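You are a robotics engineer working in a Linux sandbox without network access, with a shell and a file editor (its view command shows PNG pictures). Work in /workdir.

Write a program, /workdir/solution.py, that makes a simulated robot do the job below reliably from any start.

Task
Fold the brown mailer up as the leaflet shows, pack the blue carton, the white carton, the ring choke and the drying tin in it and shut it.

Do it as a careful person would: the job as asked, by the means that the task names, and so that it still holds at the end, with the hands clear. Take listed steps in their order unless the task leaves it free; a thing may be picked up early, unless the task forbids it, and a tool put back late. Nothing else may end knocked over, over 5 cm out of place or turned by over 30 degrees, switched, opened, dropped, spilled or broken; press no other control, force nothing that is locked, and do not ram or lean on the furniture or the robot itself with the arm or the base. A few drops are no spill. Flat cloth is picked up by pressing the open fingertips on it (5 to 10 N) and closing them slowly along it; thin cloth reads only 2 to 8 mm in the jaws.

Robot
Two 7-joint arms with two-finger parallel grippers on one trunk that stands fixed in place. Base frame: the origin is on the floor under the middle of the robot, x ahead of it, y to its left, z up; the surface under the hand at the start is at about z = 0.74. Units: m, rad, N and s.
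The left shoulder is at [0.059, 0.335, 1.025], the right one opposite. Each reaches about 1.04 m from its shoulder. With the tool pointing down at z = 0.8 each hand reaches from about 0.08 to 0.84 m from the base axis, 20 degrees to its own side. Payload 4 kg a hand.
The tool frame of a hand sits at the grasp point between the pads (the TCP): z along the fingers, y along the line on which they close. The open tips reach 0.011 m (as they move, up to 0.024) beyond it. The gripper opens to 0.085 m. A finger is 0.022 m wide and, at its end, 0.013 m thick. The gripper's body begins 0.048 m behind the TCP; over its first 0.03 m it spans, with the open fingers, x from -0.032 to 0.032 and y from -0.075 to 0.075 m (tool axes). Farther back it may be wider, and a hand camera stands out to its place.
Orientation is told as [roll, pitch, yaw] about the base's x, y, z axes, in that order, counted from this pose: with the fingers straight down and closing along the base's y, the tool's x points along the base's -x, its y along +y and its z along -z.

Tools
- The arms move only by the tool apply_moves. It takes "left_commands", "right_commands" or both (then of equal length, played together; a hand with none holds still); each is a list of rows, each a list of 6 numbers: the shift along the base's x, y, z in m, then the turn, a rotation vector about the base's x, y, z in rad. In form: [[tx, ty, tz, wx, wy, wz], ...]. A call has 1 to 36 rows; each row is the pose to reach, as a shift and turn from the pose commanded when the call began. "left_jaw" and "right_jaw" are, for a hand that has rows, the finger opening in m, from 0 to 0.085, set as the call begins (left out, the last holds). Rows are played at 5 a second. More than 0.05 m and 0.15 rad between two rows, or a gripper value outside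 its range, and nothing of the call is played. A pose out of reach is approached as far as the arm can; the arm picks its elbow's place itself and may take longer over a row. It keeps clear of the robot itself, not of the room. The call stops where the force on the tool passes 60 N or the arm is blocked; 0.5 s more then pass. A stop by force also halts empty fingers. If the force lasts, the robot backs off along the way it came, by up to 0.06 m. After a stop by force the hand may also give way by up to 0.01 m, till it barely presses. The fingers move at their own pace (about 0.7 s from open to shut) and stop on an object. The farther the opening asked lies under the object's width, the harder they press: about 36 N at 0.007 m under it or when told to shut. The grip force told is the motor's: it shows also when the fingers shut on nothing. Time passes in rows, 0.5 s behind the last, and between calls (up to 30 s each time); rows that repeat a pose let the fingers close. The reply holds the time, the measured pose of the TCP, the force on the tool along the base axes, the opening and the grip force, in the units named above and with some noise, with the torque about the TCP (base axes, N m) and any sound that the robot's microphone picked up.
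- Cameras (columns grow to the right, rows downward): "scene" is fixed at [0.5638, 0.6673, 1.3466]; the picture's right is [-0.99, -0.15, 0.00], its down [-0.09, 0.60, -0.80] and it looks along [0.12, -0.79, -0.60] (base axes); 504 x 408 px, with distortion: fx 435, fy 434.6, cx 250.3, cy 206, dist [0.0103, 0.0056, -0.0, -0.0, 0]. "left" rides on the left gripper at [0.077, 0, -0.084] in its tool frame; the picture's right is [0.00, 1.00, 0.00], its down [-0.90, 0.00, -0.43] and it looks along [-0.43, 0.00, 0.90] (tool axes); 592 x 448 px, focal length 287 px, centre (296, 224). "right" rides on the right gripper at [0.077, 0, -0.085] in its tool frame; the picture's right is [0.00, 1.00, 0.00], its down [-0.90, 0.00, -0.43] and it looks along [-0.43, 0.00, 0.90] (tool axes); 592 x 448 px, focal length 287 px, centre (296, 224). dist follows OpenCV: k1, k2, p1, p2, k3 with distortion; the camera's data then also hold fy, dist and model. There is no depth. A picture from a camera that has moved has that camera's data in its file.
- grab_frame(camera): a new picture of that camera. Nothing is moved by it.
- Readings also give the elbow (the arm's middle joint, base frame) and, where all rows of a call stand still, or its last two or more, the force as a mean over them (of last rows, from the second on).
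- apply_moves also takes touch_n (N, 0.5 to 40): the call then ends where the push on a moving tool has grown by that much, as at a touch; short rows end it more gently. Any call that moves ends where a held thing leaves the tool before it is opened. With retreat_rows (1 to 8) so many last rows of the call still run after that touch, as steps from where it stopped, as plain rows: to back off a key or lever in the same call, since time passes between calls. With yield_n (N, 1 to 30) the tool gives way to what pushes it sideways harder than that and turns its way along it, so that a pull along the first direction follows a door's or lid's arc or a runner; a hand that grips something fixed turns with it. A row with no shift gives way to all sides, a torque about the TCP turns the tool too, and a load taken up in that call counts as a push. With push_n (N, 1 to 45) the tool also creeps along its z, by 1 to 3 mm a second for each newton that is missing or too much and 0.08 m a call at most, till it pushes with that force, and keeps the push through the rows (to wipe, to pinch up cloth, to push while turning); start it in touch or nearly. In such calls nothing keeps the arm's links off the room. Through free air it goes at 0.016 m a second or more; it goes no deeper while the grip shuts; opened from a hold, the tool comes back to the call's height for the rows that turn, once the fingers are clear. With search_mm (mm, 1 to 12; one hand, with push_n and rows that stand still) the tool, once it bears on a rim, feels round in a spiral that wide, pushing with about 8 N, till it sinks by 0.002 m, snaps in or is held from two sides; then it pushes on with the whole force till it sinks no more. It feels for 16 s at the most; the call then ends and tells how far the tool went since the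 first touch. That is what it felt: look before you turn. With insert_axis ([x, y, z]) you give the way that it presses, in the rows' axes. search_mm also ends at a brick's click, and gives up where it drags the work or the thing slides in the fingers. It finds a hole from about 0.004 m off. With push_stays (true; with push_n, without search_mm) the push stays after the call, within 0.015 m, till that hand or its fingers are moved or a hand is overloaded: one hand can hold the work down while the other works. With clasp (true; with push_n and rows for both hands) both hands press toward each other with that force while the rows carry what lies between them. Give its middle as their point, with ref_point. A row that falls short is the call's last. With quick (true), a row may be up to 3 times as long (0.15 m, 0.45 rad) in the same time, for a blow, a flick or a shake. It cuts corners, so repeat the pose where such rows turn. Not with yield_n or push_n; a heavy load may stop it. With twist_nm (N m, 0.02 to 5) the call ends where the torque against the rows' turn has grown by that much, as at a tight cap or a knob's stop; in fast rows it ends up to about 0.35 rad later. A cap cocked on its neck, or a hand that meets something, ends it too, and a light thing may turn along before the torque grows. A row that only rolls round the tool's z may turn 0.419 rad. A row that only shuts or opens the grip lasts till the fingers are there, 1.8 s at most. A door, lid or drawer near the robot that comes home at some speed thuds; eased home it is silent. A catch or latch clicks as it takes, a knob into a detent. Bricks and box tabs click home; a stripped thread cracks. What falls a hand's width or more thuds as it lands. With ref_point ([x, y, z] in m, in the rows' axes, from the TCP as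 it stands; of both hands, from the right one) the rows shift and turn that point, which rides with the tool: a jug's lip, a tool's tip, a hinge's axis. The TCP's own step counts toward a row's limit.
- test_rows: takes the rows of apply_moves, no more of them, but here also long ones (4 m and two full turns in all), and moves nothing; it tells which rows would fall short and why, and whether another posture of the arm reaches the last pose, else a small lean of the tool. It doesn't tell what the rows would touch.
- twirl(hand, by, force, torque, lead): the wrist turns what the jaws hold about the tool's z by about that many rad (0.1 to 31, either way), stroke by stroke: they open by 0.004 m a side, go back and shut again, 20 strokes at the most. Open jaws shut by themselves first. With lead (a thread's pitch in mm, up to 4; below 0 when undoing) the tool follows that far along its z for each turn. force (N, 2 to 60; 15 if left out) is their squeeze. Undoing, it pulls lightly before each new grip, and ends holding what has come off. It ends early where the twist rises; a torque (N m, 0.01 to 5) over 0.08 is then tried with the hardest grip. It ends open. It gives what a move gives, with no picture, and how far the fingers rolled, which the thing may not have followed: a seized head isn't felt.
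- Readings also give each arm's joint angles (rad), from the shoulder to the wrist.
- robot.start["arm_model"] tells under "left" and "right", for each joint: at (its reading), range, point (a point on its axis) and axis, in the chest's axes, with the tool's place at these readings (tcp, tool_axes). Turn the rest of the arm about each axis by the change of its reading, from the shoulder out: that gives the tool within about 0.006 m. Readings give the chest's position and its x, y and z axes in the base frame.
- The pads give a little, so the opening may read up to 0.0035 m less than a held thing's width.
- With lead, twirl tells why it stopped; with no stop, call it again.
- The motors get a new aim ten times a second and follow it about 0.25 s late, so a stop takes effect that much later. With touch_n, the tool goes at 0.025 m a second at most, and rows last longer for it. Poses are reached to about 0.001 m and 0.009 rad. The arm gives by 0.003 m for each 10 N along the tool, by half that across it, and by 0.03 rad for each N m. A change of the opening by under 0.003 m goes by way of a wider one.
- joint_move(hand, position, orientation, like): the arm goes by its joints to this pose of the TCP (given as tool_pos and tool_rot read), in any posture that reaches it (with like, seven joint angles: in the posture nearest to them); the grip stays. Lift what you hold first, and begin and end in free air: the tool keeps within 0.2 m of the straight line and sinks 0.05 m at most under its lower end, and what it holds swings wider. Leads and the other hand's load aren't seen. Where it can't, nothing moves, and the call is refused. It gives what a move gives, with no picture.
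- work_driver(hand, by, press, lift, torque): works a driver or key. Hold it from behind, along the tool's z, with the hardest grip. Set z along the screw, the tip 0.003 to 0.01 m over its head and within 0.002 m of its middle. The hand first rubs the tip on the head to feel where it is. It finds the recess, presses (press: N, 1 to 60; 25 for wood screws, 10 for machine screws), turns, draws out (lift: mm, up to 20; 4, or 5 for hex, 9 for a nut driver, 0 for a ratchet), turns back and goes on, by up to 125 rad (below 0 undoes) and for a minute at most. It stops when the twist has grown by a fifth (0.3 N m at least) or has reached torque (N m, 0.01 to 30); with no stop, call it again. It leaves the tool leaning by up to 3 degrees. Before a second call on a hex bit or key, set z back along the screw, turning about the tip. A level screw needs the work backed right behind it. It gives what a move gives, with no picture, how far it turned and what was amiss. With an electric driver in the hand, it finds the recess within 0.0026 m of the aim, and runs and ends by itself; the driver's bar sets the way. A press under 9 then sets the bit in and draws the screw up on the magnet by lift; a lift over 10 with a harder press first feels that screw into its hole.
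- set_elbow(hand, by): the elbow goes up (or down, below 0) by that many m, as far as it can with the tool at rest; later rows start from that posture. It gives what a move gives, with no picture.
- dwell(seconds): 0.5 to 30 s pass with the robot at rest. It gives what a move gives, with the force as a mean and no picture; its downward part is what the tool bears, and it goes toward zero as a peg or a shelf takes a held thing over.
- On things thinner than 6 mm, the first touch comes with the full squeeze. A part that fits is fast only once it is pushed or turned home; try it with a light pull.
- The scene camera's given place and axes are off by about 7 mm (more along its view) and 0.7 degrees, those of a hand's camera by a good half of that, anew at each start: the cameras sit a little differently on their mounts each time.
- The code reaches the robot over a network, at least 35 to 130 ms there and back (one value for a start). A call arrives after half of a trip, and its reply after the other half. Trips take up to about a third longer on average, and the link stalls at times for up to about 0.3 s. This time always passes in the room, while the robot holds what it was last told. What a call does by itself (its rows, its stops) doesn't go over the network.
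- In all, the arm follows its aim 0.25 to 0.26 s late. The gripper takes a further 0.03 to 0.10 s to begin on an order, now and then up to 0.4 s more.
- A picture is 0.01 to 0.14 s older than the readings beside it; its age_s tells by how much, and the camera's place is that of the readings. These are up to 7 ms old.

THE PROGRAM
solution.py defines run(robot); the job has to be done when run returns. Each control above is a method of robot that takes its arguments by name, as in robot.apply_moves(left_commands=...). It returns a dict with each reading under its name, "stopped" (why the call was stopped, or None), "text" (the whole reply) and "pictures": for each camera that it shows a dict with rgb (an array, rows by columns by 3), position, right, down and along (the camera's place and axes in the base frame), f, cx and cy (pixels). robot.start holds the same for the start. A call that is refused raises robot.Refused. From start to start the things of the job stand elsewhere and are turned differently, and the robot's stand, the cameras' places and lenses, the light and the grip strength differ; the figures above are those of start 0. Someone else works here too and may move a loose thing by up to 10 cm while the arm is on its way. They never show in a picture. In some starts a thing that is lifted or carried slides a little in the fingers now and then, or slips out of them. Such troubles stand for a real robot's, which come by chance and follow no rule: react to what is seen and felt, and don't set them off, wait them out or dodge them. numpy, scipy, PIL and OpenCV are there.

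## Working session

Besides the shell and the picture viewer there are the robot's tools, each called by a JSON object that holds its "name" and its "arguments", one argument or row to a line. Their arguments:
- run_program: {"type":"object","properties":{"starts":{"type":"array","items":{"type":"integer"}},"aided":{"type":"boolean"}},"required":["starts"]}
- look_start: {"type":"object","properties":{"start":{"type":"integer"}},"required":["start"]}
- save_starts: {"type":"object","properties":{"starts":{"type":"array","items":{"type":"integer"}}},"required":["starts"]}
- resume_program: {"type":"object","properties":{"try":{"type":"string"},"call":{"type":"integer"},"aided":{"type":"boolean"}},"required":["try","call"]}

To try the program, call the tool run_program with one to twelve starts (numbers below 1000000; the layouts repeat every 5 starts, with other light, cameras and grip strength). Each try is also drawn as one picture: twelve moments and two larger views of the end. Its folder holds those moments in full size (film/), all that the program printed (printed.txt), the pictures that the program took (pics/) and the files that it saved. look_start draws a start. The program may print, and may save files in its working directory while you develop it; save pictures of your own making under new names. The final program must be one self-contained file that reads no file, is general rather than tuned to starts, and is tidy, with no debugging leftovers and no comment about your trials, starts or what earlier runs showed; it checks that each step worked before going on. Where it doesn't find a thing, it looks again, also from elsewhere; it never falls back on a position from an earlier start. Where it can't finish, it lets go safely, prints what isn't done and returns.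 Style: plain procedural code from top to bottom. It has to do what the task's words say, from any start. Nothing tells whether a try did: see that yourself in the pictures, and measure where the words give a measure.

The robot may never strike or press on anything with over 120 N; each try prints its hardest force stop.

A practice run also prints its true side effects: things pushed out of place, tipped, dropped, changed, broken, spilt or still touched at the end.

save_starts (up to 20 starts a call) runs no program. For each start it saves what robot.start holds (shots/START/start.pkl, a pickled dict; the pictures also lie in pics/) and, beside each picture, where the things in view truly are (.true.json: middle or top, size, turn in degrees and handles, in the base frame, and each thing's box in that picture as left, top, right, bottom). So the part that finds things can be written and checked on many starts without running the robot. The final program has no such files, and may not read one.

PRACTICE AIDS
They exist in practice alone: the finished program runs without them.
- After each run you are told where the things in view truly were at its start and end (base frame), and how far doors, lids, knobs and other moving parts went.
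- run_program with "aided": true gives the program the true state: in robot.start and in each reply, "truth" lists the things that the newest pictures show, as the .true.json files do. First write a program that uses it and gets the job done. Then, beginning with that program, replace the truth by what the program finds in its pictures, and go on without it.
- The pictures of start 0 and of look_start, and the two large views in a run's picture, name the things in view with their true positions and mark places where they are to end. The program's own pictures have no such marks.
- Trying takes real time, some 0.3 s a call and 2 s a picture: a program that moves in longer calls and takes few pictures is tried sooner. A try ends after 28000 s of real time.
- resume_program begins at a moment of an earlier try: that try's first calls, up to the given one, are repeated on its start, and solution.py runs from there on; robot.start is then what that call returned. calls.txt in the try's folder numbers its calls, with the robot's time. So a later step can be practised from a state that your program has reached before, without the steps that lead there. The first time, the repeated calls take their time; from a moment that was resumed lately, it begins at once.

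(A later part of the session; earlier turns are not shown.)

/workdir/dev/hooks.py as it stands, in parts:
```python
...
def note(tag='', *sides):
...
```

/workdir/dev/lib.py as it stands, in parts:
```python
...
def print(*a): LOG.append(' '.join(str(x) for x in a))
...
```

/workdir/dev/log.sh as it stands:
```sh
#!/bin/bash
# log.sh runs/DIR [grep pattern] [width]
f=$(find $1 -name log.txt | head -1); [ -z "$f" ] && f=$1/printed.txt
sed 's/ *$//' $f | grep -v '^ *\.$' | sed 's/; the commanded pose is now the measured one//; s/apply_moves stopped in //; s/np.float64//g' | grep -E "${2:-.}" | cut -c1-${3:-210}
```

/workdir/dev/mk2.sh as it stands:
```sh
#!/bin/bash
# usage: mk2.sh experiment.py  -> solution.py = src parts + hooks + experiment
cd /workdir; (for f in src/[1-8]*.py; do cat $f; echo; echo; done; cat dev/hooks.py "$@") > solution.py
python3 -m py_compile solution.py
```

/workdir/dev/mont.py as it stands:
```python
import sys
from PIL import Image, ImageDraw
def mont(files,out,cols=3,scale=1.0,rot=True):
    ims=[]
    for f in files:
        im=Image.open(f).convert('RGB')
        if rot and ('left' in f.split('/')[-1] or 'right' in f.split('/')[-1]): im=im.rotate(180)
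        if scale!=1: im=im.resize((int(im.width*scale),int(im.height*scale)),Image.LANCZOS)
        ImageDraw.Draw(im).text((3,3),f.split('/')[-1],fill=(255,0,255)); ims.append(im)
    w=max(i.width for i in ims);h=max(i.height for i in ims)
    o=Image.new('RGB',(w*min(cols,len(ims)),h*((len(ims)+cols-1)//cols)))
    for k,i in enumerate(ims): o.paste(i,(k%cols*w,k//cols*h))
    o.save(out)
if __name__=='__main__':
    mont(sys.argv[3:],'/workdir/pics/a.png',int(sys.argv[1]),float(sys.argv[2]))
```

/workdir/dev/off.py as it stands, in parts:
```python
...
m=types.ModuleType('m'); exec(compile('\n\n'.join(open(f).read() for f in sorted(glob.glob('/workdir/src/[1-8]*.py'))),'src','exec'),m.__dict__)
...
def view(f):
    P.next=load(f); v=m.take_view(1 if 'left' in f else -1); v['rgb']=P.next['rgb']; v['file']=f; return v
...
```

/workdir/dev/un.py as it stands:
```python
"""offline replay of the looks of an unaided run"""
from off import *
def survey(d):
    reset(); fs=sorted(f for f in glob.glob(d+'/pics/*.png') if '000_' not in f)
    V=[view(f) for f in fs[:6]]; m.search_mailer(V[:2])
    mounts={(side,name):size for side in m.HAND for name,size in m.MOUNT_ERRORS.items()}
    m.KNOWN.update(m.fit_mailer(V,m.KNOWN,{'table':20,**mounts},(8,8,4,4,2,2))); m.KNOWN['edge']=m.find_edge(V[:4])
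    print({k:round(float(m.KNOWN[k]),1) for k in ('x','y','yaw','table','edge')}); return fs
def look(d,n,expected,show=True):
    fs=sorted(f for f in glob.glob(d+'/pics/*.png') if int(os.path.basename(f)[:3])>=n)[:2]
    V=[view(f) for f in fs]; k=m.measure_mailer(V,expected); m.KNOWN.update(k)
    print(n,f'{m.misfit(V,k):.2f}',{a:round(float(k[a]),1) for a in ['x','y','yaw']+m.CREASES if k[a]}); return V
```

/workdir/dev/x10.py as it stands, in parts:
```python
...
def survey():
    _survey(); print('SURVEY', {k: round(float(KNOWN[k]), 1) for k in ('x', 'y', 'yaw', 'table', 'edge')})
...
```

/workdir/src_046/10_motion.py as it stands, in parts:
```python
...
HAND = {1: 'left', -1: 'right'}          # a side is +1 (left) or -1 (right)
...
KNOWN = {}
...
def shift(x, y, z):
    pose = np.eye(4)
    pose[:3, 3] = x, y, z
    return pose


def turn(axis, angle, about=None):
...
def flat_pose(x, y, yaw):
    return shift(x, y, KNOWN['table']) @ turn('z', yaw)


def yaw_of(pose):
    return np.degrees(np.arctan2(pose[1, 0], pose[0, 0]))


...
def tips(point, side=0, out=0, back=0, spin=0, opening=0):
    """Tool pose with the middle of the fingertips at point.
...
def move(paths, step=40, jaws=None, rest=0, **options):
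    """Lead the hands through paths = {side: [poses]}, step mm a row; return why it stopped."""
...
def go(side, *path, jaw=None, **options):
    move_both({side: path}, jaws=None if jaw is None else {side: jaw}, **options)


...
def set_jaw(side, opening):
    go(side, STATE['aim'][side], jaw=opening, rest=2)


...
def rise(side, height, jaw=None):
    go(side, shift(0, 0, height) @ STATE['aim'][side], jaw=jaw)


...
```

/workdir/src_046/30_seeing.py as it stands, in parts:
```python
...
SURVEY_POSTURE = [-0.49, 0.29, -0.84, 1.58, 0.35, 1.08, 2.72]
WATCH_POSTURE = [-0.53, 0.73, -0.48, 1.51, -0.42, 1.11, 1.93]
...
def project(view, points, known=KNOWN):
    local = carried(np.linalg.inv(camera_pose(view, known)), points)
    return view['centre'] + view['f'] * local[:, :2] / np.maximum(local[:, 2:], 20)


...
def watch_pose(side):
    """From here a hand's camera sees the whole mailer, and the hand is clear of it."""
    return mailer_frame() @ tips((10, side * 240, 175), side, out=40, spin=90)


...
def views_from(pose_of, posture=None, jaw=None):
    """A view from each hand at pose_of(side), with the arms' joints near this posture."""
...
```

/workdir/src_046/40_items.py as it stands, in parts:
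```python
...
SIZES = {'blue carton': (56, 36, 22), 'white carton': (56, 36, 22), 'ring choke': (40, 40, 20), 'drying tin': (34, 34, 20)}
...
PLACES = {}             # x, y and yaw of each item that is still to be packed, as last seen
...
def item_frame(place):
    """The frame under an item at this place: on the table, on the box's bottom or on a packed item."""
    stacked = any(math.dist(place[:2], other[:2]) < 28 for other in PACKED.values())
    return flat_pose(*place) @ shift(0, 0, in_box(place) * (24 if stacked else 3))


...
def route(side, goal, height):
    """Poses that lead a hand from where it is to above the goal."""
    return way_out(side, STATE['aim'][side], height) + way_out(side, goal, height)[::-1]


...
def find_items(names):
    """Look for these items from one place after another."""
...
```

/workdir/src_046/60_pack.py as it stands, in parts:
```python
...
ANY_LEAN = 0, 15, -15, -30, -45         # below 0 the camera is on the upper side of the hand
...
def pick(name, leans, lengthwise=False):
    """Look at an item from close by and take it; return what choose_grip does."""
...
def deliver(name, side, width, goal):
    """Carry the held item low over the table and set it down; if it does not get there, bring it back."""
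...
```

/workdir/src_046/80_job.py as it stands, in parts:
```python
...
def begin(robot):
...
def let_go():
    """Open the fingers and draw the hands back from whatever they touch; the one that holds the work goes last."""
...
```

View /workdir/pics/a.png

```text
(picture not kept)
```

```bash
cd /workdir; for f in $(find runs -name log.txt | sort); do if grep -q "slipped" $f; then echo == $f; grep -A12 "slipped" $f | grep -E "slipped|see " | cut -c1-130 | head -8; fi; done; grep -h "left the tool" $(find runs/04[3-6]* -name log.txt) | cut -c1-160 | sort | uniq | head -5
```

```text
== runs/043_start21/log.txt
Trying to fold up the back wall: the ring choke slipped out of the fingers.
  see [45] blue carton 0.95 [581, -362, 71] [0.2 0.2 0.7]
  see [45] white carton 0.95 [744, 239, 105] [-0.1 -1.   0.7]
  see [45] ring choke 0.86 [564, 289, -1] [-1.2 -0.7  0. ]
  see [45] drying tin 0.86 [794, -294, 103] [ 1.2  1.1 -0. ]
  see [48] ring choke 0.89 [565, 290, 28] [-0.5 -0.4 -0. ]
Trying to pack the white carton: the white carton slipped out of the fingers.
  see [286] white carton 0.95 [623, 261, 89] [-1.2 -0.2 -0. ]
== runs/044_start29/log.txt
Trying to pack the white carton: the white carton slipped out of the fingers.
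  see [272] white carton 0.94 [588, 252, 27] [ 1.7 -0.3  0.2]
  see [272] ring choke 0.86 [596, 333, 9] [ 0.7  0.1 -0. ]
  see [272] drying tin 0.86 [756, -322, 71] [ 2.3 -0.8  0. ]
  see [275] white carton 0.96 [587, 253, 27] [ 1.4  1.1 -0.5]
  see [289] white carton 0.90 [558, 31, 7] [6.2 3.9 0.8]
== runs/046_start38/log.txt
Trying to pack the ring choke: the ring choke slipped out of the fingers.
  see [295] ring choke 0.85 [557, 306, 49] [-0.1 -0.7 -0. ]
  see [295] drying tin 0.88 [773, -231, 108] [ 1.  -0.5 -0. ]
  see [298] ring choke 0.92 [557, 306, 29] [-0.5 -1.2 -0. ]
  see [308] ring choke 0.96 [539, -1, 27] [ 0.1 -1.7 -0. ]
  see [313] drying tin 0.91 [772, -231, 112] [ 0.3 -0.5  0. ]
   !150 apply_moves stopped in row 4 (right hand): the held thing left the tool; the commanded pose is now the measured one
   !189 apply_moves stopped in row 4 (left hand): the held thing left the tool; the commanded pose is now the measured one
   !193 apply_moves stopped in row 4 (left hand): the held thing left the tool; the commanded pose is now the measured one
   !195 apply_moves stopped in row 3 (left hand): the held thing left the tool; the commanded pose is now the measured one
   !195 apply_moves stopped in row 4 (left hand): the held thing left the tool; the commanded pose is now the measured one
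```

```bash
cd /workdir
cat > dev/x11.py <<'E'
def tumble(name, side, angle, span, place, h0, h1):
    F = flat_pose(*place) @ turn('z', angle)
    a = F @ tips((0, 0, max(h0 / 2 - 3, 11)), side, back=-45, opening=span)
    c = F @ shift(0, 0, h0 / 2)
    b = lambda t, z: shift(0, 0, z) @ c @ turn('y', -t) @ np.linalg.inv(c) @ a
    go(side, *route(side, shift(0, 0, 70) @ a, 125), shift(0, 0, 70) @ a, jaw=span + 20)
    go(side, a, step=15, rest=1); go(side, a, jaw=span - 10, rest=3); note('got ' + name, side)
    go(side, b(0, 35), b(45, 35), b(90, 35), step=20)
    move({side: [b(90, (h1 - h0) / 2 - 2)]}, step=4, touch_n=6); note('down', side)
    set_jaw(side, span + 14); rise(side, 90)
    go(side, *route(side, watch_pose(side), 150))
def all_views(spots):
    for pose_of, posture in (survey_pose, SURVEY_POSTURE), (far_pose, None), (watch_pose, WATCH_POSTURE):
        views_from(pose_of, posture, 85)
    for spin, lean in (0, 8), (70, 0), (160, -30):
        for k in 0, 1:
            views_from(lambda side: flat_pose(*spots[side][k], 0) @ turn('z', side * spin) @ tips((0, 0, 8), side, back=lean, opening=36) @ shift(0, 0, -105 - 20 * (lean < 0)), None, 85)
    views_from(watch_pose, WATCH_POSTURE)
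def main(robot):
    begin(robot); survey()
    rng = np.random.default_rng(int(abs(KNOWN['x'] * 1000)))
    spots = {1: [], -1: []}; sides = {}
    for name in sorted(SIZES, key=lambda n: PLACES[n][0]):
        for attempt in range(3):
            try:
                side, grip, width = pick(name, ANY_LEAN)
                spot = (540, side * 330) if not spots[side] else (655, side * 290)
                yaw = side * rng.uniform(20, 70)
                place = (*spot, yaw - yaw_of(grip) + 180)
                deliver(name, side, width, item_frame(place) @ grip); PLACES[name] = place
                spots[side].append(spot); sides[name] = side, yaw
                go(side, *route(side, watch_pose(side), 150)); break
            except Trouble as t:
                print('Trying', t); let_go(); find_items(list(PLACES))
    print('spots', spots, sides)
    for stage in 0, 1:
        for name in SIZES:
            side, yaw = sides[name]; l, w, h = SIZES[name]; x, y, _ = PLACES[name]
            if name in FRESH and stage: x, y = 1000 * np.array(FRESH[name]['centre'][:2])
            long = 'carton' in name and (name == 'blue carton') == (KNOWN['y'] > 0)
            up = w if long else l
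            try:
                tumble(name, side, side * 90 if long else 0, l if long else w, (x, y, yaw), *((h, up) if not stage else (up, h)))
            except Trouble as t:
                print('Trying', t); let_go()
        all_views({s: (spots[s] * 2 or [(600, s * 300)] * 2) for s in HAND})
        print('STAGE', stage, {n: (FRESH[n]['centre'], FRESH[n]['tilt'], FRESH[n]['foot_top_z']) for n in SIZES if n in FRESH})
E
dev/mk2.sh dev/x10.py dev/x11.py; cat dev/dry.py | head -70
```

```text
"""Offline dry run: reach, joint limits, hand-hand and hand-table clearance."""
import sys, numpy as np, pickle, importlib.util
sys.path.insert(0,'/workdir/dev')
from kin import fk, ik, AM, rot, R0
from scipy.spatial.transform import Rotation as Rot
def hand_boxes(w):
    """(lo,hi) boxes in the tool frame, mm"""
    L=24+0.0674*w-0.002634*w*w; h=w/2; l0=np.interp(w,[0,45,85],[25,34,44]); B=[]
    for s in (1,-1):
        for x,y0,y1,a,b in ((11,h,h+8,0,6),(11,h,h+14,6,l0),(13,h+8,h+np.interp(w,[0,45],[35,38]),l0,l0+14),(20,min(h,20),np.interp(w,[0,45,85],[41,61,80]),l0+14,L+70)):
            B.append(([-x,min(s*y0,s*y1),L-b],[x,max(s*y0,s*y1),L-a]))
    B+= [([-20,-40,-80],[20,40,-48]),([-35,-38,-135],[35,38,-78]),([35,-15,-110],[95,15,-80]),([-58,-18,-114],[-35,18,-78]),([-42,-46,-165],[77,46,-135]),([-42,-42,-330],[42,42,-165])]
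    return np.array(B,float)
def box_points(B,d=9):
    P=[]
    for lo,hi in B:
        g=[np.linspace(a,b,max(2,int((b-a)/d)+1)) for a,b in zip(lo,hi)]
        G=np.stack(np.meshgrid(*g,indexing='ij'),-1); m=np.ones(G.shape[:3],bool); m[1:-1,1:-1,1:-1]=False; P.append(G[m])
    return np.vstack(P)
def dist(P,B):
    d=np.maximum(B[None,:,0]-P[:,None],P[:,None]-B[None,:,1]); return np.linalg.norm(np.maximum(d,0),axis=2).min()
def segdist(a,b,c,d):
    t=np.linspace(0,1,12)[:,None]; return np.linalg.norm((a+(b-a)*t)[:,None]-(c+(d-c)*t)[None],axis=2).min()
class Fake:
    class Refused(Exception): pass
    def __init__(s,k=2):
        st=pickle.load(open(f'/workdir/shots/{k}/start.pkl','rb')); s.start=st; s.t=0; s.n=0; s.pts={}; s.hook=None
        s.q={h:np.array(st[h+'_joint angles']) for h in AM}; s.w={h:85 for h in AM}
        s.P={h:(np.array(st[h+'_tool_pos']),rot(st[h+'_tool_rot'])) for h in AM}
    def reply(s):
        r={'stopped':None,'time':s.t}
        for h in AM:
            r.update({h+'_tool_pos':s.P[h][0],h+'_tool_rot':Rot.from_matrix(s.P[h][1]@R0).as_euler('xyz'),h+'_force':[0,0,0],h+'_mean force':[0,0,0],h+'_torque':[0,0,0],h+'_gripper_width':s.w[h]/1000,h+'_joint angles':s.q[h],h+'_grasp_force':0,h+'_elbow':fk(h,s.q[h],True)[2][3]})
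        return r
    def world(s,h):
        w=round(s.w[h])
        if w not in s.pts: s.pts[w]=box_points(hand_boxes(w))
        return s.pts[w]@s.P[h][1].T+1000*s.P[h][0]
    def apply_moves(s,**k):
        s.n+=1; H=[h for h in AM if h+'_commands' in k]; P0=dict(s.P); N=len(k[H[0]+'_commands']); bad={}
        for h in H:
            if h+'_jaw' in k: s.w[h]=k[h+'_jaw']*1000
        for i in range(N):
            for h in H:
                row=np.array(k[h+'_commands'][i]); s.P[h]=(P0[h][0]+row[:3],Rot.from_rotvec(row[3:]).as_matrix()@P0[h][1])
                s.q[h],e=ik(h,*s.P[h],s.q[h],40)
                if e>2e-3: bad[h+' reach']=max(bad.get(h+' reach',0),round(e*1000))
                lim=np.array(AM[h]['range']); m=np.minimum(s.q[h]-lim[:,0],lim[:,1]-s.q[h])
                if m.min()<0.05: bad[h+' limit']=int(m.argmin())+1
                W=s.world(h); W=W[W[:,0]>476]
                if s.hook: s.hook(h,W,bad)
                if len(W) and W[:,2].min()<737: bad[h+' table']=round(W[:,2].min()-740)
            Q=(s.world('left')-1000*s.P['right'][0])@s.P['right'][1]
            d=dist(Q[::2],hand_boxes(s.w['right']))
            if d<15: bad['hands']=min(bad.get('hands',99),round(d))
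            J={h:fk(h,s.q[h],True)[2] for h in AM}
            d=min(segdist(J['left'][a],J['left'][a+2] if a<5 else s.P['left'][0]-s.P['left'][1][:,2]*.165,J['right'][b],J['right'][b+2] if b<5 else s.P['right'][0]-s.P['right'][1][:,2]*.165) for a in (3,5) for b in (3,5))
            if d<0.12: bad['arms']=min(bad.get('arms',999),round(d*1000))
            if J['right'][3][1]<-0.56: bad['elbow y']=round(float(J['right'][3][1]),2)
        s.t+=N*0.2+0.6
        if bad:
            import traceback
            where=[f'{f.name}:{f.lineno}' for f in traceback.extract_stack() if 'solution' in f.filename and f.name not in('run','f','move','go','main','order','move_both','do_step')]
            print('call',s.n,bad,where,*([{h:(J[h][3].round(2).tolist(),J[h][5].round(2).tolist()) for h in AM}] if 'arms' in bad else []))
        return s.reply()
    def set_elbow(s,hand,by):
        s.n+=1; z0=fk(hand,s.q[hand],True)[2][3][2]
        for _ in range(40):
            best=s.q[hand]
            for d in (-0.06,0.06):
```

{"name": "run_program", "arguments": {
  "starts": [62,63,64,65],
  "aided": true
}}

```text
start 62: the program ran to its end; ended at 328 s after 188 calls; force stops 0; side effects: none; picture: runs/051_start62/film.png
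truly, at the start (base frame, m): brown mailer middle [0.602, 0.003, 0.741], turned -96.0 degrees; blue carton middle [0.609, -0.319, 0.751], turned -85.0 degrees; brown mailer inside top [0.606, 0.003, 0.743], turned -96.0 degrees; white carton middle [0.649, 0.29, 0.751], turned -58.0 degrees; ring choke middle [0.727, 0.218, 0.75], turned -57.0 degrees; drying tin middle [0.731, -0.297, 0.75], turned -84.0 degrees; brown mailer left front ear middle [0.529, 0.133, 0.741], turned to -0.0 degrees (shut 90.0, open 0.0); brown mailer left inner wall middle [0.623, 0.194, 0.741], turned to 0.0 degrees (shut 90.0, open 0.0); brown mailer left wall top middle [0.62, 0.162, 0.741], turned to 0.0 degrees (shut 90.0, open 0.0); brown mailer left outer wall middle [0.616, 0.13, 0.741], turned to -0.0 degrees (shut 90.0, open 0.0); brown mailer front wall middle [0.515, 0.013, 0.741], turned to 0.0 degrees (shut 90.0, open 0.0); brown mailer left back ear middle [0.702, 0.114, 0.741], turned to 0.0 degrees (shut 90.0, open 0.0); brown mailer right front ear middle [0.503, -0.108, 0.741], turned to -0.0 degrees (shut 90.0, open 0.0); brown mailer right inner wall middle [0.581, -0.187, 0.741], turned to 0.0 degrees (shut 90.0, open 0.0); brown mailer right wall top middle [0.585, -0.156, 0.741], turned to 0.0 degrees (shut 90.0, open 0.0); brown mailer right outer wall middle [0.588, -0.124, 0.741], turned to -0.0 degrees (shut 90.0, open 0.0)
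truly, at the end (base frame, m): 
truly, parts that move: brown mailer left front ear turns from 90 (shut) to 0 (open) degrees: -0 at the start, -0 to -0 on the way, -0 at the end; brown mailer left inner wall turns from 90 (shut) to 0 (open) degrees: 0 at the start, 0 to 0 on the way, 0 at the end; brown mailer left wall top turns from 90 (shut) to 0 (open) degrees: 0 at the start, 0 to 0 on the way, 0 at the end; brown mailer left outer wall turns from 90 (shut) to 0 (open) degrees: -0 at the start, -0 to -0 on the way, -0 at the end; brown mailer front wall turns from 90 (shut) to 0 (open) degrees: 0 at the start, 0 to 0 on the way, 0 at the end; brown mailer left back ear turns from 90 (shut) to 0 (open) degrees: 0 at the start, 0 to 0 on the way, 0 at the end; brown mailer right front ear turns from 90 (shut) to 0 (open) degrees: -0 at the start, -0 to -0 on the way, -0 at the end; brown mailer right inner wall turns from 90 (shut) to 0 (open) degrees: 0 at the start, 0 to 0 on the way, 0 at the end
Trying a hand did not get through: left hand out of reach, approached as far as the arm can
Trying a hand did not get through: right hand out of reach, approached as far as the arm can
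Trying a hand did not get through: left hand out of reach, approached as far as the arm can
Trying a hand did not get through: right hand out of reach, approached as far as the arm can

start 63: the program ran to its end; ended at 391 s after 216 calls; force stops 0; side effects: none; picture: runs/051_start63/film.png
truly, at the start (base frame, m): brown mailer middle [0.608, 0.032, 0.741], turned -82.0 degrees; blue carton middle [0.524, -0.219, 0.751], turned -78.0 degrees; brown mailer inside top [0.612, 0.033, 0.743], turned -82.0 degrees; white carton middle [0.835, 0.248, 0.751], turned -58.0 degrees; ring choke middle [0.612, 0.37, 0.75], turned -106.0 degrees; drying tin middle [0.772, -0.231, 0.75], turned -69.0 degrees; brown mailer right front ear middle [0.538, -0.099, 0.741], turned to -0.0 degrees (shut 90.0, open 0.0); brown mailer right inner wall middle [0.634, -0.158, 0.741], turned to 0.0 degrees (shut 90.0, open 0.0); brown mailer right wall top middle [0.629, -0.126, 0.741], turned to 0.0 degrees (shut 90.0, open 0.0); brown mailer right outer wall middle [0.625, -0.094, 0.741], turned to -0.0 degrees (shut 90.0, open 0.0); brown mailer front wall middle [0.521, 0.02, 0.741], turned to 0.0 degrees (shut 90.0, open 0.0); brown mailer right back ear middle [0.71, -0.076, 0.741], turned to 0.0 degrees (shut 90.0, open 0.0); brown mailer left inner wall middle [0.582, 0.222, 0.741], turned to 0.0 degrees (shut 90.0, open 0.0); brown mailer left front ear middle [0.505, 0.14, 0.741], turned to -0.0 degrees (shut 90.0, open 0.0); brown mailer left wall top middle [0.586, 0.191, 0.741], turned to 0.0 degrees (shut 90.0, open 0.0); brown mailer left outer wall middle [0.59, 0.159, 0.741], turned to -0.0 degrees (shut 90.0, open 0.0)
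truly, at the end (base frame, m): brown mailer middle [0.608, 0.032, 0.741], turned -82.0 degrees; blue carton middle [0.537, -0.332, 0.751], turned -22.0 degrees; brown mailer inside top [0.612, 0.033, 0.743], turned -82.0 degrees; white carton middle [0.655, 0.291, 0.751], turned -128.0 degrees; ring choke middle [0.544, 0.33, 0.75], turned -27.0 degrees; drying tin middle [0.655, -0.289, 0.75], turned -102.0 degrees; brown mailer right inner wall middle [0.634, -0.158, 0.741], turned to 0.0 degrees (shut 90.0, open 0.0); brown mailer left inner wall middle [0.582, 0.222, 0.741], turned to 0.0 degrees (shut 90.0, open 0.0); brown mailer right wall top middle [0.629, -0.126, 0.741], turned to 0.0 degrees (shut 90.0, open 0.0); brown mailer left wall top middle [0.586, 0.191, 0.741], turned to 0.0 degrees (shut 90.0, open 0.0); brown mailer right outer wall middle [0.625, -0.094, 0.741], turned to -0.0 degrees (shut 90.0, open 0.0); brown mailer left outer wall middle [0.59, 0.159, 0.741], turned to -0.0 degrees (shut 90.0, open 0.0); brown mailer right back ear middle [0.71, -0.076, 0.741], turned to 0.0 degrees (shut 90.0, open 0.0); brown mailer left back ear middle [0.677, 0.164, 0.741], turned to 0.0 degrees (shut 90.0, open 0.0); brown mailer left front ear middle [0.505, 0.14, 0.741], turned to -0.0 degrees (shut 90.0, open 0.0); brown mailer right front ear middle [0.538, -0.099, 0.741], turned to -0.0 degrees (shut 90.0, open 0.0)
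truly, parts that move: brown mailer right front ear turns from 90 (shut) to 0 (open) degrees: -0 at the start, -0 to -0 on the way, -0 at the end; brown mailer right inner wall turns from 90 (shut) to 0 (open) degrees: 0 at the start, 0 to 0 on the way, 0 at the end; brown mailer right wall top turns from 90 (shut) to 0 (open) degrees: 0 at the start, 0 to 0 on the way, 0 at the end; brown mailer right outer wall turns from 90 (shut) to 0 (open) degrees: -0 at the start, -0 to -0 on the way, -0 at the end; brown mailer front wall turns from 90 (shut) to 0 (open) degrees: 0 at the start, 0 to 0 on the way, 0 at the end; brown mailer right back ear turns from 90 (shut) to 0 (open) degrees: 0 at the start, 0 to 0 on the way, 0 at the end; brown mailer left inner wall turns from 90 (shut) to 0 (open) degrees: 0 at the start, 0 to 0 on the way, 0 at the end; brown mailer left front ear turns from 90 (shut) to 0 (open) degrees: -0 at the start, -0 to -0 on the way, -0 at the end
Trying the fingers missed the blue carton
Trying a hand did not get through: left hand out of reach, approached as far as the arm can
Trying a hand did not get through: left hand out of reach, approached as far as the arm can
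Trying a hand did not get through: right hand out of reach, approached as far as the arm can
Trying a hand did not get through: left hand out of reach, approached as far as the arm can
Trying a hand did not get through: right hand out of reach, approached as far as the arm can

start 64: the program ran to its end; ended at 364 s after 192 calls; force stops 0; side effects: none; picture: runs/051_start64/film.png
truly, at the start (base frame, m): brown mailer middle [0.623, -0.051, 0.741], turned -75.0 degrees; blue carton middle [0.657, -0.328, 0.751], turned -86.0 degrees; brown mailer inside top [0.627, -0.05, 0.743], turned -75.0 degrees; white carton middle [0.665, 0.294, 0.751], turned -85.0 degrees; ring choke middle [0.595, 0.332, 0.75], turned -82.0 degrees; drying tin middle [0.754, -0.322, 0.75], turned -123.0 degrees; brown mailer left inner wall middle [0.572, 0.134, 0.741], turned to 0.0 degrees (shut 90.0, open 0.0); brown mailer left wall top middle [0.58, 0.103, 0.741], turned to 0.0 degrees (shut 90.0, open 0.0); brown mailer left outer wall middle [0.589, 0.072, 0.741], turned to -0.0 degrees (shut 90.0, open 0.0); brown mailer left front ear middle [0.507, 0.043, 0.741], turned to -0.0 degrees (shut 90.0, open 0.0); brown mailer left back ear middle [0.674, 0.089, 0.741], turned to 0.0 degrees (shut 90.0, open 0.0); brown mailer front wall middle [0.538, -0.074, 0.741], turned to 0.0 degrees (shut 90.0, open 0.0); brown mailer left lid wing middle [0.763, 0.1, 0.741], turned to 0.0 degrees (shut 90.0, open 0.0); brown mailer back wall middle [0.708, -0.027, 0.741], turned to -0.0 degrees (shut 90.0, open 0.0)
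truly, at the end (base frame, m): brown mailer middle [0.623, -0.051, 0.742], turned -75.0 degrees; blue carton middle [0.541, -0.33, 0.751], turned -27.0 degrees; brown mailer inside top [0.627, -0.05, 0.743], turned -75.0 degrees; white carton middle [0.668, 0.286, 0.751], turned -114.0 degrees; ring choke middle [0.54, 0.332, 0.75], turned -42.0 degrees; drying tin middle [0.654, -0.289, 0.752], turned -167.0 degrees; brown mailer left inner wall middle [0.572, 0.134, 0.742], turned to -0.0 degrees (shut 90.0, open 0.0); brown mailer right inner wall middle [0.674, -0.235, 0.742], turned to -0.0 degrees (shut 90.0, open 0.0); brown mailer left wall top middle [0.58, 0.103, 0.742], turned to -0.0 degrees (shut 90.0, open 0.0); brown mailer right wall top middle [0.666, -0.205, 0.742], turned to -0.0 degrees (shut 90.0, open 0.0); brown mailer right outer wall middle [0.657, -0.174, 0.742], turned to 0.0 degrees (shut 90.0, open 0.0); brown mailer left outer wall middle [0.589, 0.072, 0.742], turned to -0.0 degrees (shut 90.0, open 0.0); brown mailer right back ear middle [0.739, -0.144, 0.742], turned to -0.0 degrees (shut 90.0, open 0.0); brown mailer left back ear middle [0.674, 0.089, 0.742], turned to -0.0 degrees (shut 90.0, open 0.0); brown mailer left front ear middle [0.507, 0.043, 0.741], turned to 0.0 degrees (shut 90.0, open 0.0); brown mailer right front ear middle [0.572, -0.191, 0.741], turned to 0.0 degrees (shut 90.0, open 0.0)
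truly, parts that move: brown mailer left inner wall turns from 90 (shut) to 0 (open) degrees: 0 at the start, 0 to 0 on the way, -0 at the end; brown mailer left wall top turns from 90 (shut) to 0 (open) degrees: 0 at the start, 0 to 0 on the way, -0 at the end; brown mailer left outer wall turns from 90 (shut) to 0 (open) degrees: -0 at the start, -0 to -0 on the way, -0 at the end; brown mailer left front ear turns from 90 (shut) to 0 (open) degrees: -0 at the start, -0 to -0 on the way, 0 at the end; brown mailer left back ear turns from 90 (shut) to 0 (open) degrees: 0 at the start, 0 to 0 on the way, -0 at the end; brown mailer front wall turns from 90 (shut) to 0 (open) degrees: 0 at the start, 0 to 0 on the way, 0 at the end; brown mailer left lid wing turns from 90 (shut) to 0 (open) degrees: 0 at the start, 0 to 0 on the way, -0 at the end; brown mailer back wall turns from 90 (shut) to 0 (open) degrees: -0 at the start, -0 to -0 on the way, -0 at the end
Trying a hand did not get through: right hand out of reach, approached as far as the arm can
Trying a hand did not get through: right hand out of reach, approached as far as the arm can
Trying a hand did not get through: left hand out of reach, approached as far as the arm can
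Trying a hand did not get through: right hand out of reach, approached as far as the arm can
Trying a hand did not get through: right hand out of reach, approached as far as the arm can
Trying a hand did not get through: left hand out of reach, approached as far as the arm can
Trying a hand did not get through: right hand out of reach, approached as far as the arm can

start 65: the program ran to its end; ended at 331 s after 183 calls; force stops 0; side effects: none; picture: runs/051_start65/film.png
truly, at the start (base frame, m): brown mailer middle [0.61, -0.042, 0.741], turned -94.0 degrees; blue carton middle [0.639, -0.344, 0.751], turned -59.0 degrees; brown mailer inside top [0.614, -0.042, 0.743], turned -94.0 degrees; white carton middle [0.701, 0.284, 0.751], turned -94.0 degrees; ring choke middle [0.54, 0.217, 0.75], turned -106.0 degrees; drying tin middle [0.724, -0.274, 0.75], turned -81.0 degrees; brown mailer right front ear middle [0.514, -0.156, 0.741], turned to -0.0 degrees (shut 90.0, open 0.0); brown mailer left front ear middle [0.532, 0.085, 0.741], turned to -0.0 degrees (shut 90.0, open 0.0); brown mailer left inner wall middle [0.624, 0.149, 0.741], turned to 0.0 degrees (shut 90.0, open 0.0); brown mailer right inner wall middle [0.596, -0.233, 0.741], turned to 0.0 degrees (shut 90.0, open 0.0); brown mailer right wall top middle [0.598, -0.201, 0.741], turned to 0.0 degrees (shut 90.0, open 0.0); brown mailer right outer wall middle [0.6, -0.169, 0.741], turned to -0.0 degrees (shut 90.0, open 0.0); brown mailer left wall top middle [0.621, 0.118, 0.741], turned to 0.0 degrees (shut 90.0, open 0.0); brown mailer left outer wall middle [0.619, 0.085, 0.741], turned to -0.0 degrees (shut 90.0, open 0.0); brown mailer front wall middle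 [0.522, -0.035, 0.741], turned to 0.0 degrees (shut 90.0, open 0.0); brown mailer right back ear middle [0.687, -0.169, 0.741], turned to 0.0 degrees (shut 90.0, open 0.0)
truly, at the end (base frame, m): 
truly, parts that move: brown mailer right front ear turns from 90 (shut) to 0 (open) degrees: -0 at the start, -0 to -0 on the way, -0 at the end; brown mailer left front ear turns from 90 (shut) to 0 (open) degrees: -0 at the start, -0 to -0 on the way, -0 at the end; brown mailer left inner wall turns from 90 (shut) to 0 (open) degrees: 0 at the start, 0 to 0 on the way, 0 at the end; brown mailer right inner wall turns from 90 (shut) to 0 (open) degrees: 0 at the start, 0 to 0 on the way, 0 at the end; brown mailer right wall top turns from 90 (shut) to 0 (open) degrees: 0 at the start, 0 to 0 on the way, 0 at the end; brown mailer right outer wall turns from 90 (shut) to 0 (open) degrees: -0 at the start, -0 to -0 on the way, -0 at the end; brown mailer left wall top turns from 90 (shut) to 0 (open) degrees: 0 at the start, 0 to 0 on the way, 0 at the end; brown mailer left outer wall turns from 90 (shut) to 0 (open) degrees: -0 at the start, -0 to -0 on the way, -0 at the end
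Trying a hand did not get through: right hand out of reach, approached as far as the arm can
Trying a hand did not get through: right hand out of reach, approached as far as the arm can
```

```bash
cd /workdir; cp clean_047.py solution.py; for s in 62 63 64 65; do echo == $s; dev/log.sh runs/051_start$s 'got |STAGE|Trace|Error|spots|Trying a' 330 | sed 's/| r \|| l //; s/M\[.*//' | cut -c1-300; done
```

```text
== 62
spots {1: [(540, 330), (655, 290)], -1: [(540, -330), (655, -290)]} {'blue carton': (-1, -33.63057904725733), 'white carton': (1, 58.02971325330343), 'ring choke': (1, 35.16486588456637), 'drying tin': (-1, -40.994201347712334)}
[60] 118s got blue carton [540, -330, 752] F[0.2, -0.4, 0.1] w55.9 e-0.53 |  
[69] 137s got white carton [541, 331, 752] F[0.0, -0.1, 0.6] w35.9 e0.49 |  
Trying a hand did not get through: left hand out of reach, approached as far as the arm can
Trying a hand did not get through: right hand out of reach, approached as far as the arm can
STAGE 0 {'blue carton': ([0.539, -0.33, 0.758], 90, [0.74, 0.776]), 'white carton': ([0.541, 0.331, 0.768], 90, [0.74, 0.796]), 'ring choke': ([0.653, 0.288, 0.75], 0, [0.74, 0.76]), 'drying tin': ([0.655, -0.29, 0.75], 0, [0.74, 0.76])}
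[127] 226s got blue carton [539, -330, 755] F[0.0, -0.9, 0.2] w56.0 e-0.50 |  
[135] 245s got white carton [541, 330, 765] F[0.2, -0.4, 0.9] w36.3 e0.49 |  
Trying a hand did not get through: left hand out of reach, approached as far as the arm can
Trying a hand did not get through: right hand out of reach, approached as far as the arm can
STAGE 1 {'blue carton': ([0.539, -0.33, 0.758], 90, [0.74, 0.776]), 'white carton': ([0.541, 0.331, 0.768], 90, [0.74, 0.796]), 'ring choke': ([0.653, 0.288, 0.75], 0, [0.74, 0.76]), 'drying tin': ([0.655, -0.29, 0.75], 0, [0.74, 0.76])}
== 63
Trying a hand did not get through: left hand out of reach, approached as far as the arm can
spots {1: [(540, 330), (655, 290)], -1: [(540, -330), (655, -290)]} {'blue carton': (-1, -22.434177793234362), 'ring choke': (1, 26.916143531360234), 'drying tin': (-1, -51.191386359754304), 'white carton': (1, 51.871694248692044)}
[92] 183s got blue carton [538, -331, 751] F[0.5, 0.2, 0.9] w55.9 e-0.54 |  
Trying a hand did not get through: left hand out of reach, approached as far as the arm can
[106] 214s got ring choke [541, 328, 753] F[-0.1, 0.1, -0.5] w37.5 e0.44 |  
Trying a hand did not get through: right hand out of reach, approached as far as the arm can
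STAGE 0 {'blue carton': ([0.538, -0.331, 0.758], 90, [0.74, 0.776]), 'white carton': ([0.655, 0.291, 0.751], 0, [0.74, 0.762]), 'ring choke': ([0.542, 0.328, 0.759], 95, [0.73, 0.788]), 'drying tin': ([0.655, -0.289, 0.75], 0, [0.74, 0.76])}
[155] 285s got blue carton [539, -331, 756] F[0.3, -0.6, 1.4] w55.6 e-0.52 |  
Trying a hand did not get through: left hand out of reach, approached as far as the arm can
[168] 317s got ring choke [542, 328, 757] F[0.9, 0.4, 0.1] w39.2 e0.45 |  
Trying a hand did not get through: right hand out of reach, approached as far as the arm can
STAGE 1 {'blue carton': ([0.537, -0.332, 0.751], 180, [0.74, 0.762]), 'white carton': ([0.655, 0.291, 0.751], 0, [0.74, 0.762]), 'ring choke': ([0.544, 0.33, 0.75], 180, [0.74, 0.76]), 'drying tin': ([0.655, -0.289, 0.75], 0, [0.74, 0.76])}
== 64
Trying a hand did not get through: right hand out of reach, approached as far as the arm can
spots {1: [(540, 330), (655, 290)], -1: [(540, -330), (655, -290)]} {'ring choke': (1, 36.38796045705055), 'blue carton': (-1, -27.513490893555264), 'white carton': (1, 67.06547419378984), 'drying tin': (-1, -60.453823710373705)}
Trying a hand did not get through: right hand out of reach, approached as far as the arm can
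[72] 155s got white carton [656, 290, 751] F[0.1, 0.4, 0.1] w56.2 e0.62 |  
Trying a hand did not get through: left hand out of reach, approached as far as the arm can
[80] 174s got ring choke [539, 331, 751] F[0.3, -0.1, 0.2] w37.4 e0.47 |  
Trying a hand did not get through: right hand out of reach, approached as far as the arm can
STAGE 0 {'blue carton': ([0.541, -0.33, 0.751], 0, [0.74, 0.762]), 'white carton': ([0.662, 0.287, 0.758], 90, [0.74, 0.776]), 'ring choke': ([0.539, 0.332, 0.759], 92, [0.735, 0.783]), 'drying tin': ([0.654, -0.289, 0.752], 5, [0.74, 0.763])}
Trying a hand did not get through: right hand out of reach, approached as far as the arm can
[136] 270s got white carton [662, 286, 754] F[-0.7, -1.0, 0.6] w56.5 e0.61 |  
Trying a hand did not get through: left hand out of reach, approached as far as the arm can
[144] 290s got ring choke [540, 331, 757] F[0.9, 0.6, 0.1] w39.3 e0.46 |  
Trying a hand did not get through: right hand out of reach, approached as far as the arm can
STAGE 1 {'blue carton': ([0.541, -0.33, 0.751], 0, [0.74, 0.762]), 'white carton': ([0.668, 0.286, 0.751], 180, [0.74, 0.762]), 'ring choke': ([0.54, 0.332, 0.75], 180, [0.74, 0.76]), 'drying tin': ([0.654, -0.289, 0.752], 5, [0.74, 0.763])}
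== 65
spots {1: [(540, 330), (655, 290)], -1: [(540, -330), (655, -290)]} {'ring choke': (1, 40.75288418630981), 'blue carton': (-1, -39.58644401874616), 'white carton': (1, 20.918465701034236), 'drying tin': (-1, -47.11863604332258)}
[56] 111s got blue carton [540, -330, 751] F[0.2, 0.3, 0.1] w35.8 e-0.50 |  
[64] 130s got white carton [654, 290, 751] F[-0.1, -0.1, -0.7] w56.3 e0.57 |  
[72] 149s got ring choke [540, 331, 751] F[0.7, -0.3, 0.4] w38.0 e0.43 |  
Trying a hand did not get through: right hand out of reach, approached as far as the arm can
STAGE 0 {'blue carton': ([0.54, -0.33, 0.768], 90, [0.74, 0.796]), 'white carton': ([0.656, 0.29, 0.758], 90, [0.74, 0.776]), 'ring choke': ([0.54, 0.329, 0.759], 95, [0.73, 0.788]), 'drying tin': ([0.655, -0.289, 0.75], 0, [0.74, 0.76])}
[122] 224s got blue carton [540, -330, 765] F[-0.2, -0.1, 0.2] w35.8 e-0.47 |  
[130] 244s got white carton [656, 290, 755] F[-0.4, 0.1, 0.7] w56.1 e0.50 |
[138] 263s got ring choke [541, 329, 757] F[-0.2, -0.2, -0.1] w39.4 e0.43 |
Trying a hand did not get through: right hand out of reach, approached as far as the arm can
STAGE 1 {'blue carton': ([0.54, -0.33, 0.768], 90, [0.74, 0.796]), 'white carton': ([0.656, 0.29, 0.758], 90, [0.74, 0.776]), 'ring choke': ([0.54, 0.329, 0.759], 95, [0.73, 0.788]), 'drying tin': ([0.655, -0.289, 0.75], 0, [0.74, 0.76])}
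```

```bash
cd /workdir; d=runs/051_start65; ls $d/pics/*.png | wc -l; ls $d/pics/*.png | tail -44 | sed 's#.*/##' | tr '\n' ' '; python3 dev/mont.py 4 0.62 $(ls $d/pics/*.png | tail -40 | head -20 | sed -n '1,2p;5,14p')
```

```text
53
018_left.png 032_right.png 045_left.png 058_right.png 110_left.png 111_right.png 114_left.png 115_right.png 119_left.png 120_right.png 124_left.png 125_right.png 127_left.png 128_right.png 130_left.png 131_right.png 133_left.png 134_right.png 137_left.png 138_right.png 140_left.png 141_right.png 145_left.png 146_right.png 185_left.png 186_right.png 188_left.png 189_right.png 193_left.png 194_right.png 198_left.png 199_right.png 201_left.png 202_right.png 204_left.png 205_right.png 207_left.png 208_right.png 210_left.png 211_right.png 214_left.png 215_right.png 217_left.png 218_right.png 
```

View /workdir/pics/a.png

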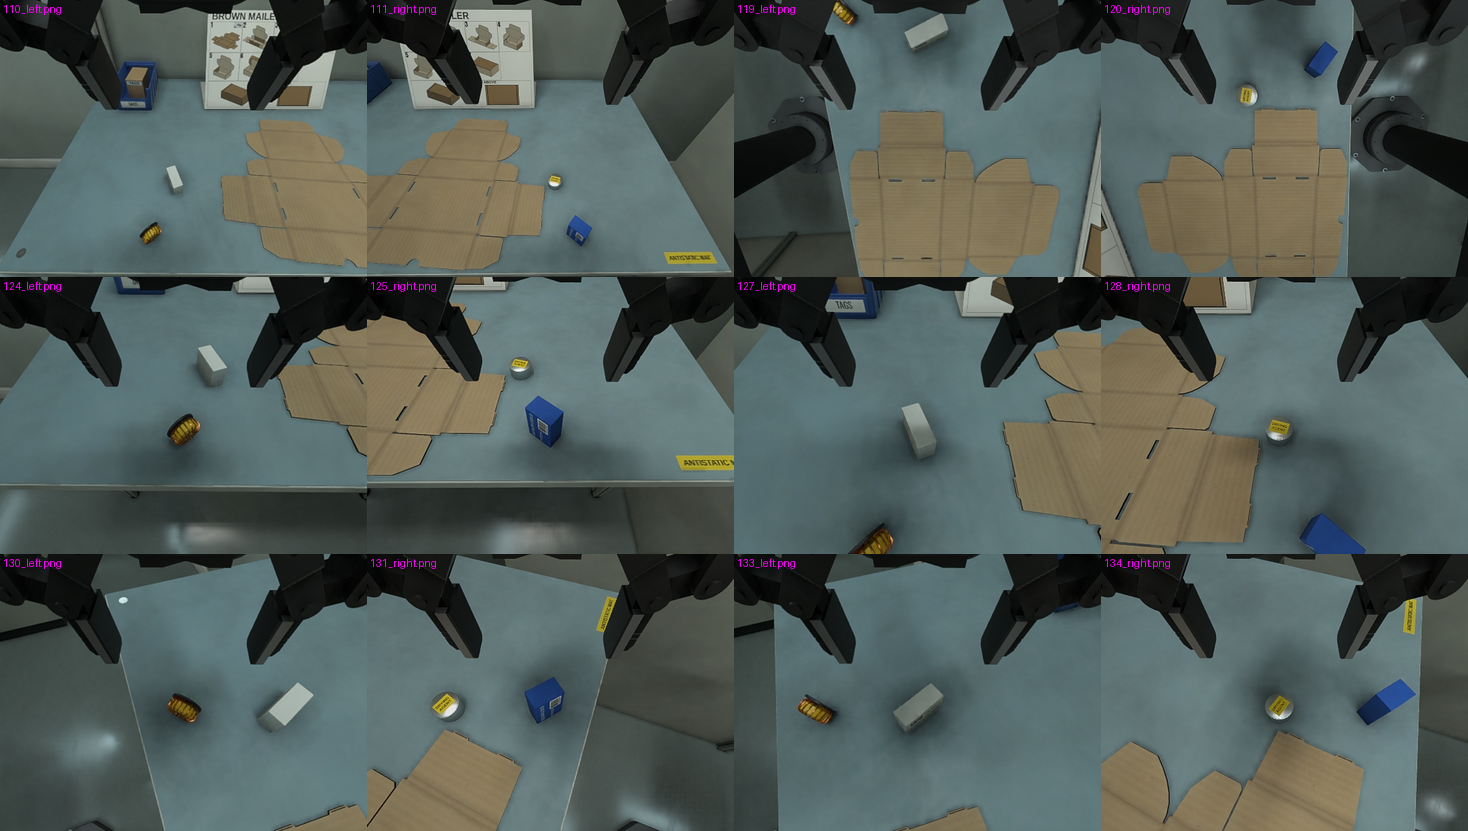

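```bash
cd /workdir; python3 dev/mont.py 4 0.62 $(ls runs/051_start65/pics/*.png | tail -20 | sed -n '1p;7p;11p;19p') $(ls runs/051_start63/pics/*.png | tail -20 | sed -n '1p;7p;11p;15p') $(ls runs/051_start64/pics/*.png | tail -20 | sed -n '1p;7p;11p;15p')
```

```text
(no output)
```

View /workdir/pics/a.png

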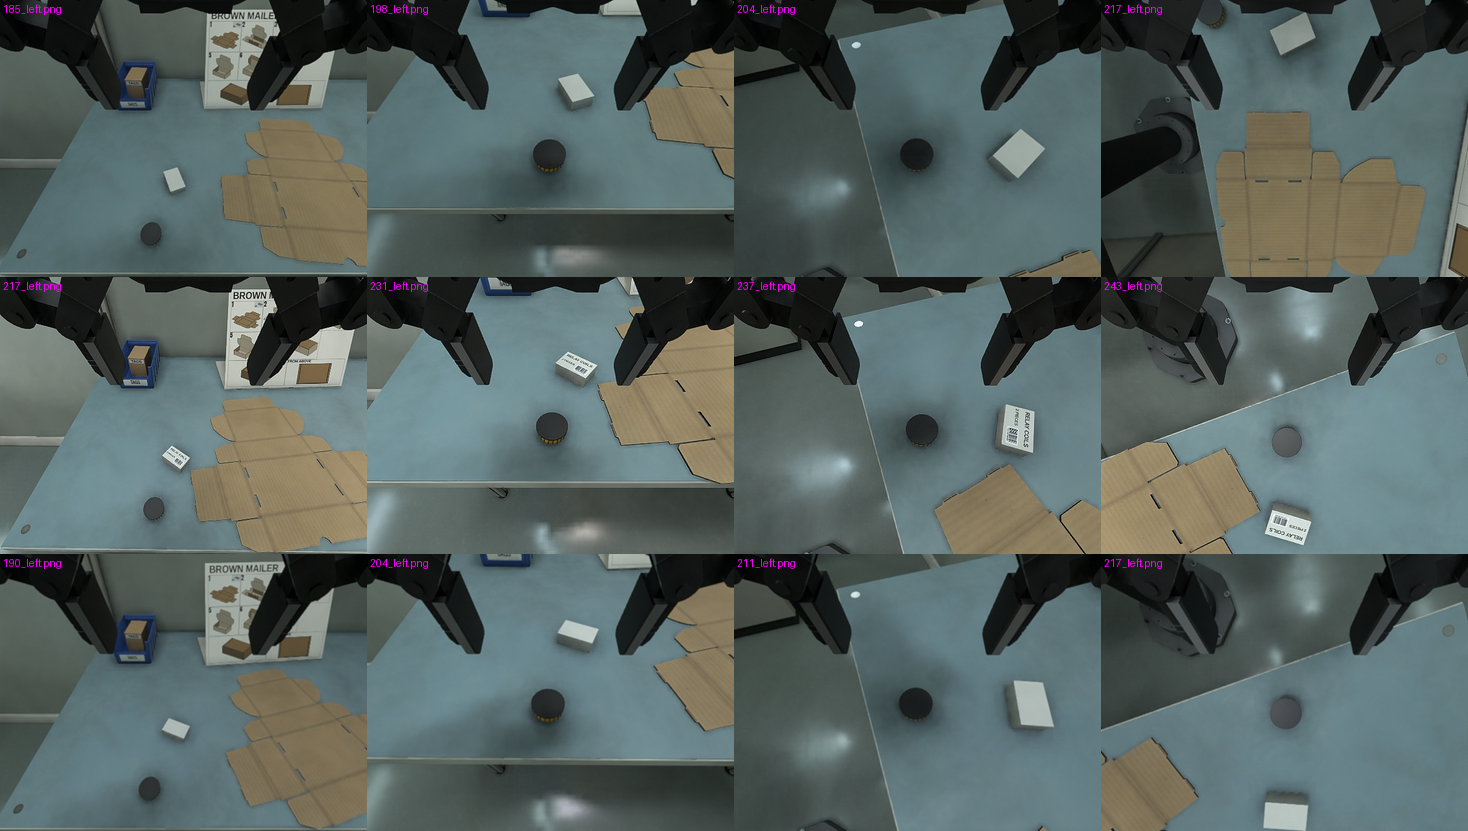

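```bash
cd /workdir; cat > /tmp/a.py <<'E'
import sys; sys.path.insert(0,'/workdir/dev')
from un import *
def crops(v,p,r=45):
    c=np.int32(m.project(v,[p])[0]); out=[]
    for im in (v['rgb'], cv2.applyColorMap(np.uint8(np.clip((v['warmth']+0.2)/1.0,0,1)*255),cv2.COLORMAP_JET)[...,::-1], cv2.applyColorMap(np.uint8(np.clip((v['light']+2)/3,0,1)*255),cv2.COLORMAP_JET)[...,::-1]):
        im=np.pad(im,((200,200),(200,200),(0,0))); out.append(im[c[1]+200-r:c[1]+200+r,c[0]+200-r:c[0]+200+r])
    return np.vstack(out)
rows=[]
for d,p,idx in [('runs/051_start65',(540,330,752),[-20,-14,-10,-6]),('runs/051_start63',(544,330,752),[-20,-14,-10,-6]),('runs/047_start3052',(601,-139,752),[-8,-6,-1])]:
    fs=survey(d); rows+=[crops(view(fs[i]),p) for i in idx]
cv2.imwrite('/workdir/pics/a.png',cv2.resize(np.hstack(rows),None,fx=1.5,fy=1.5,interpolation=cv2.INTER_NEAREST)[...,::-1])
E
python3 -W ignore /tmp/a.py
```

```text
{'x': 609.6, 'y': -41.6, 'yaw': -4.2, 'table': 740.1, 'edge': 480.2}
{'x': 607.8, 'y': 31.9, 'yaw': 7.8, 'table': 740.8, 'edge': 480.0}
{'x': 601.5, 'y': 3.5, 'yaw': -6.3, 'table': 740.4, 'edge': 479.5}
```

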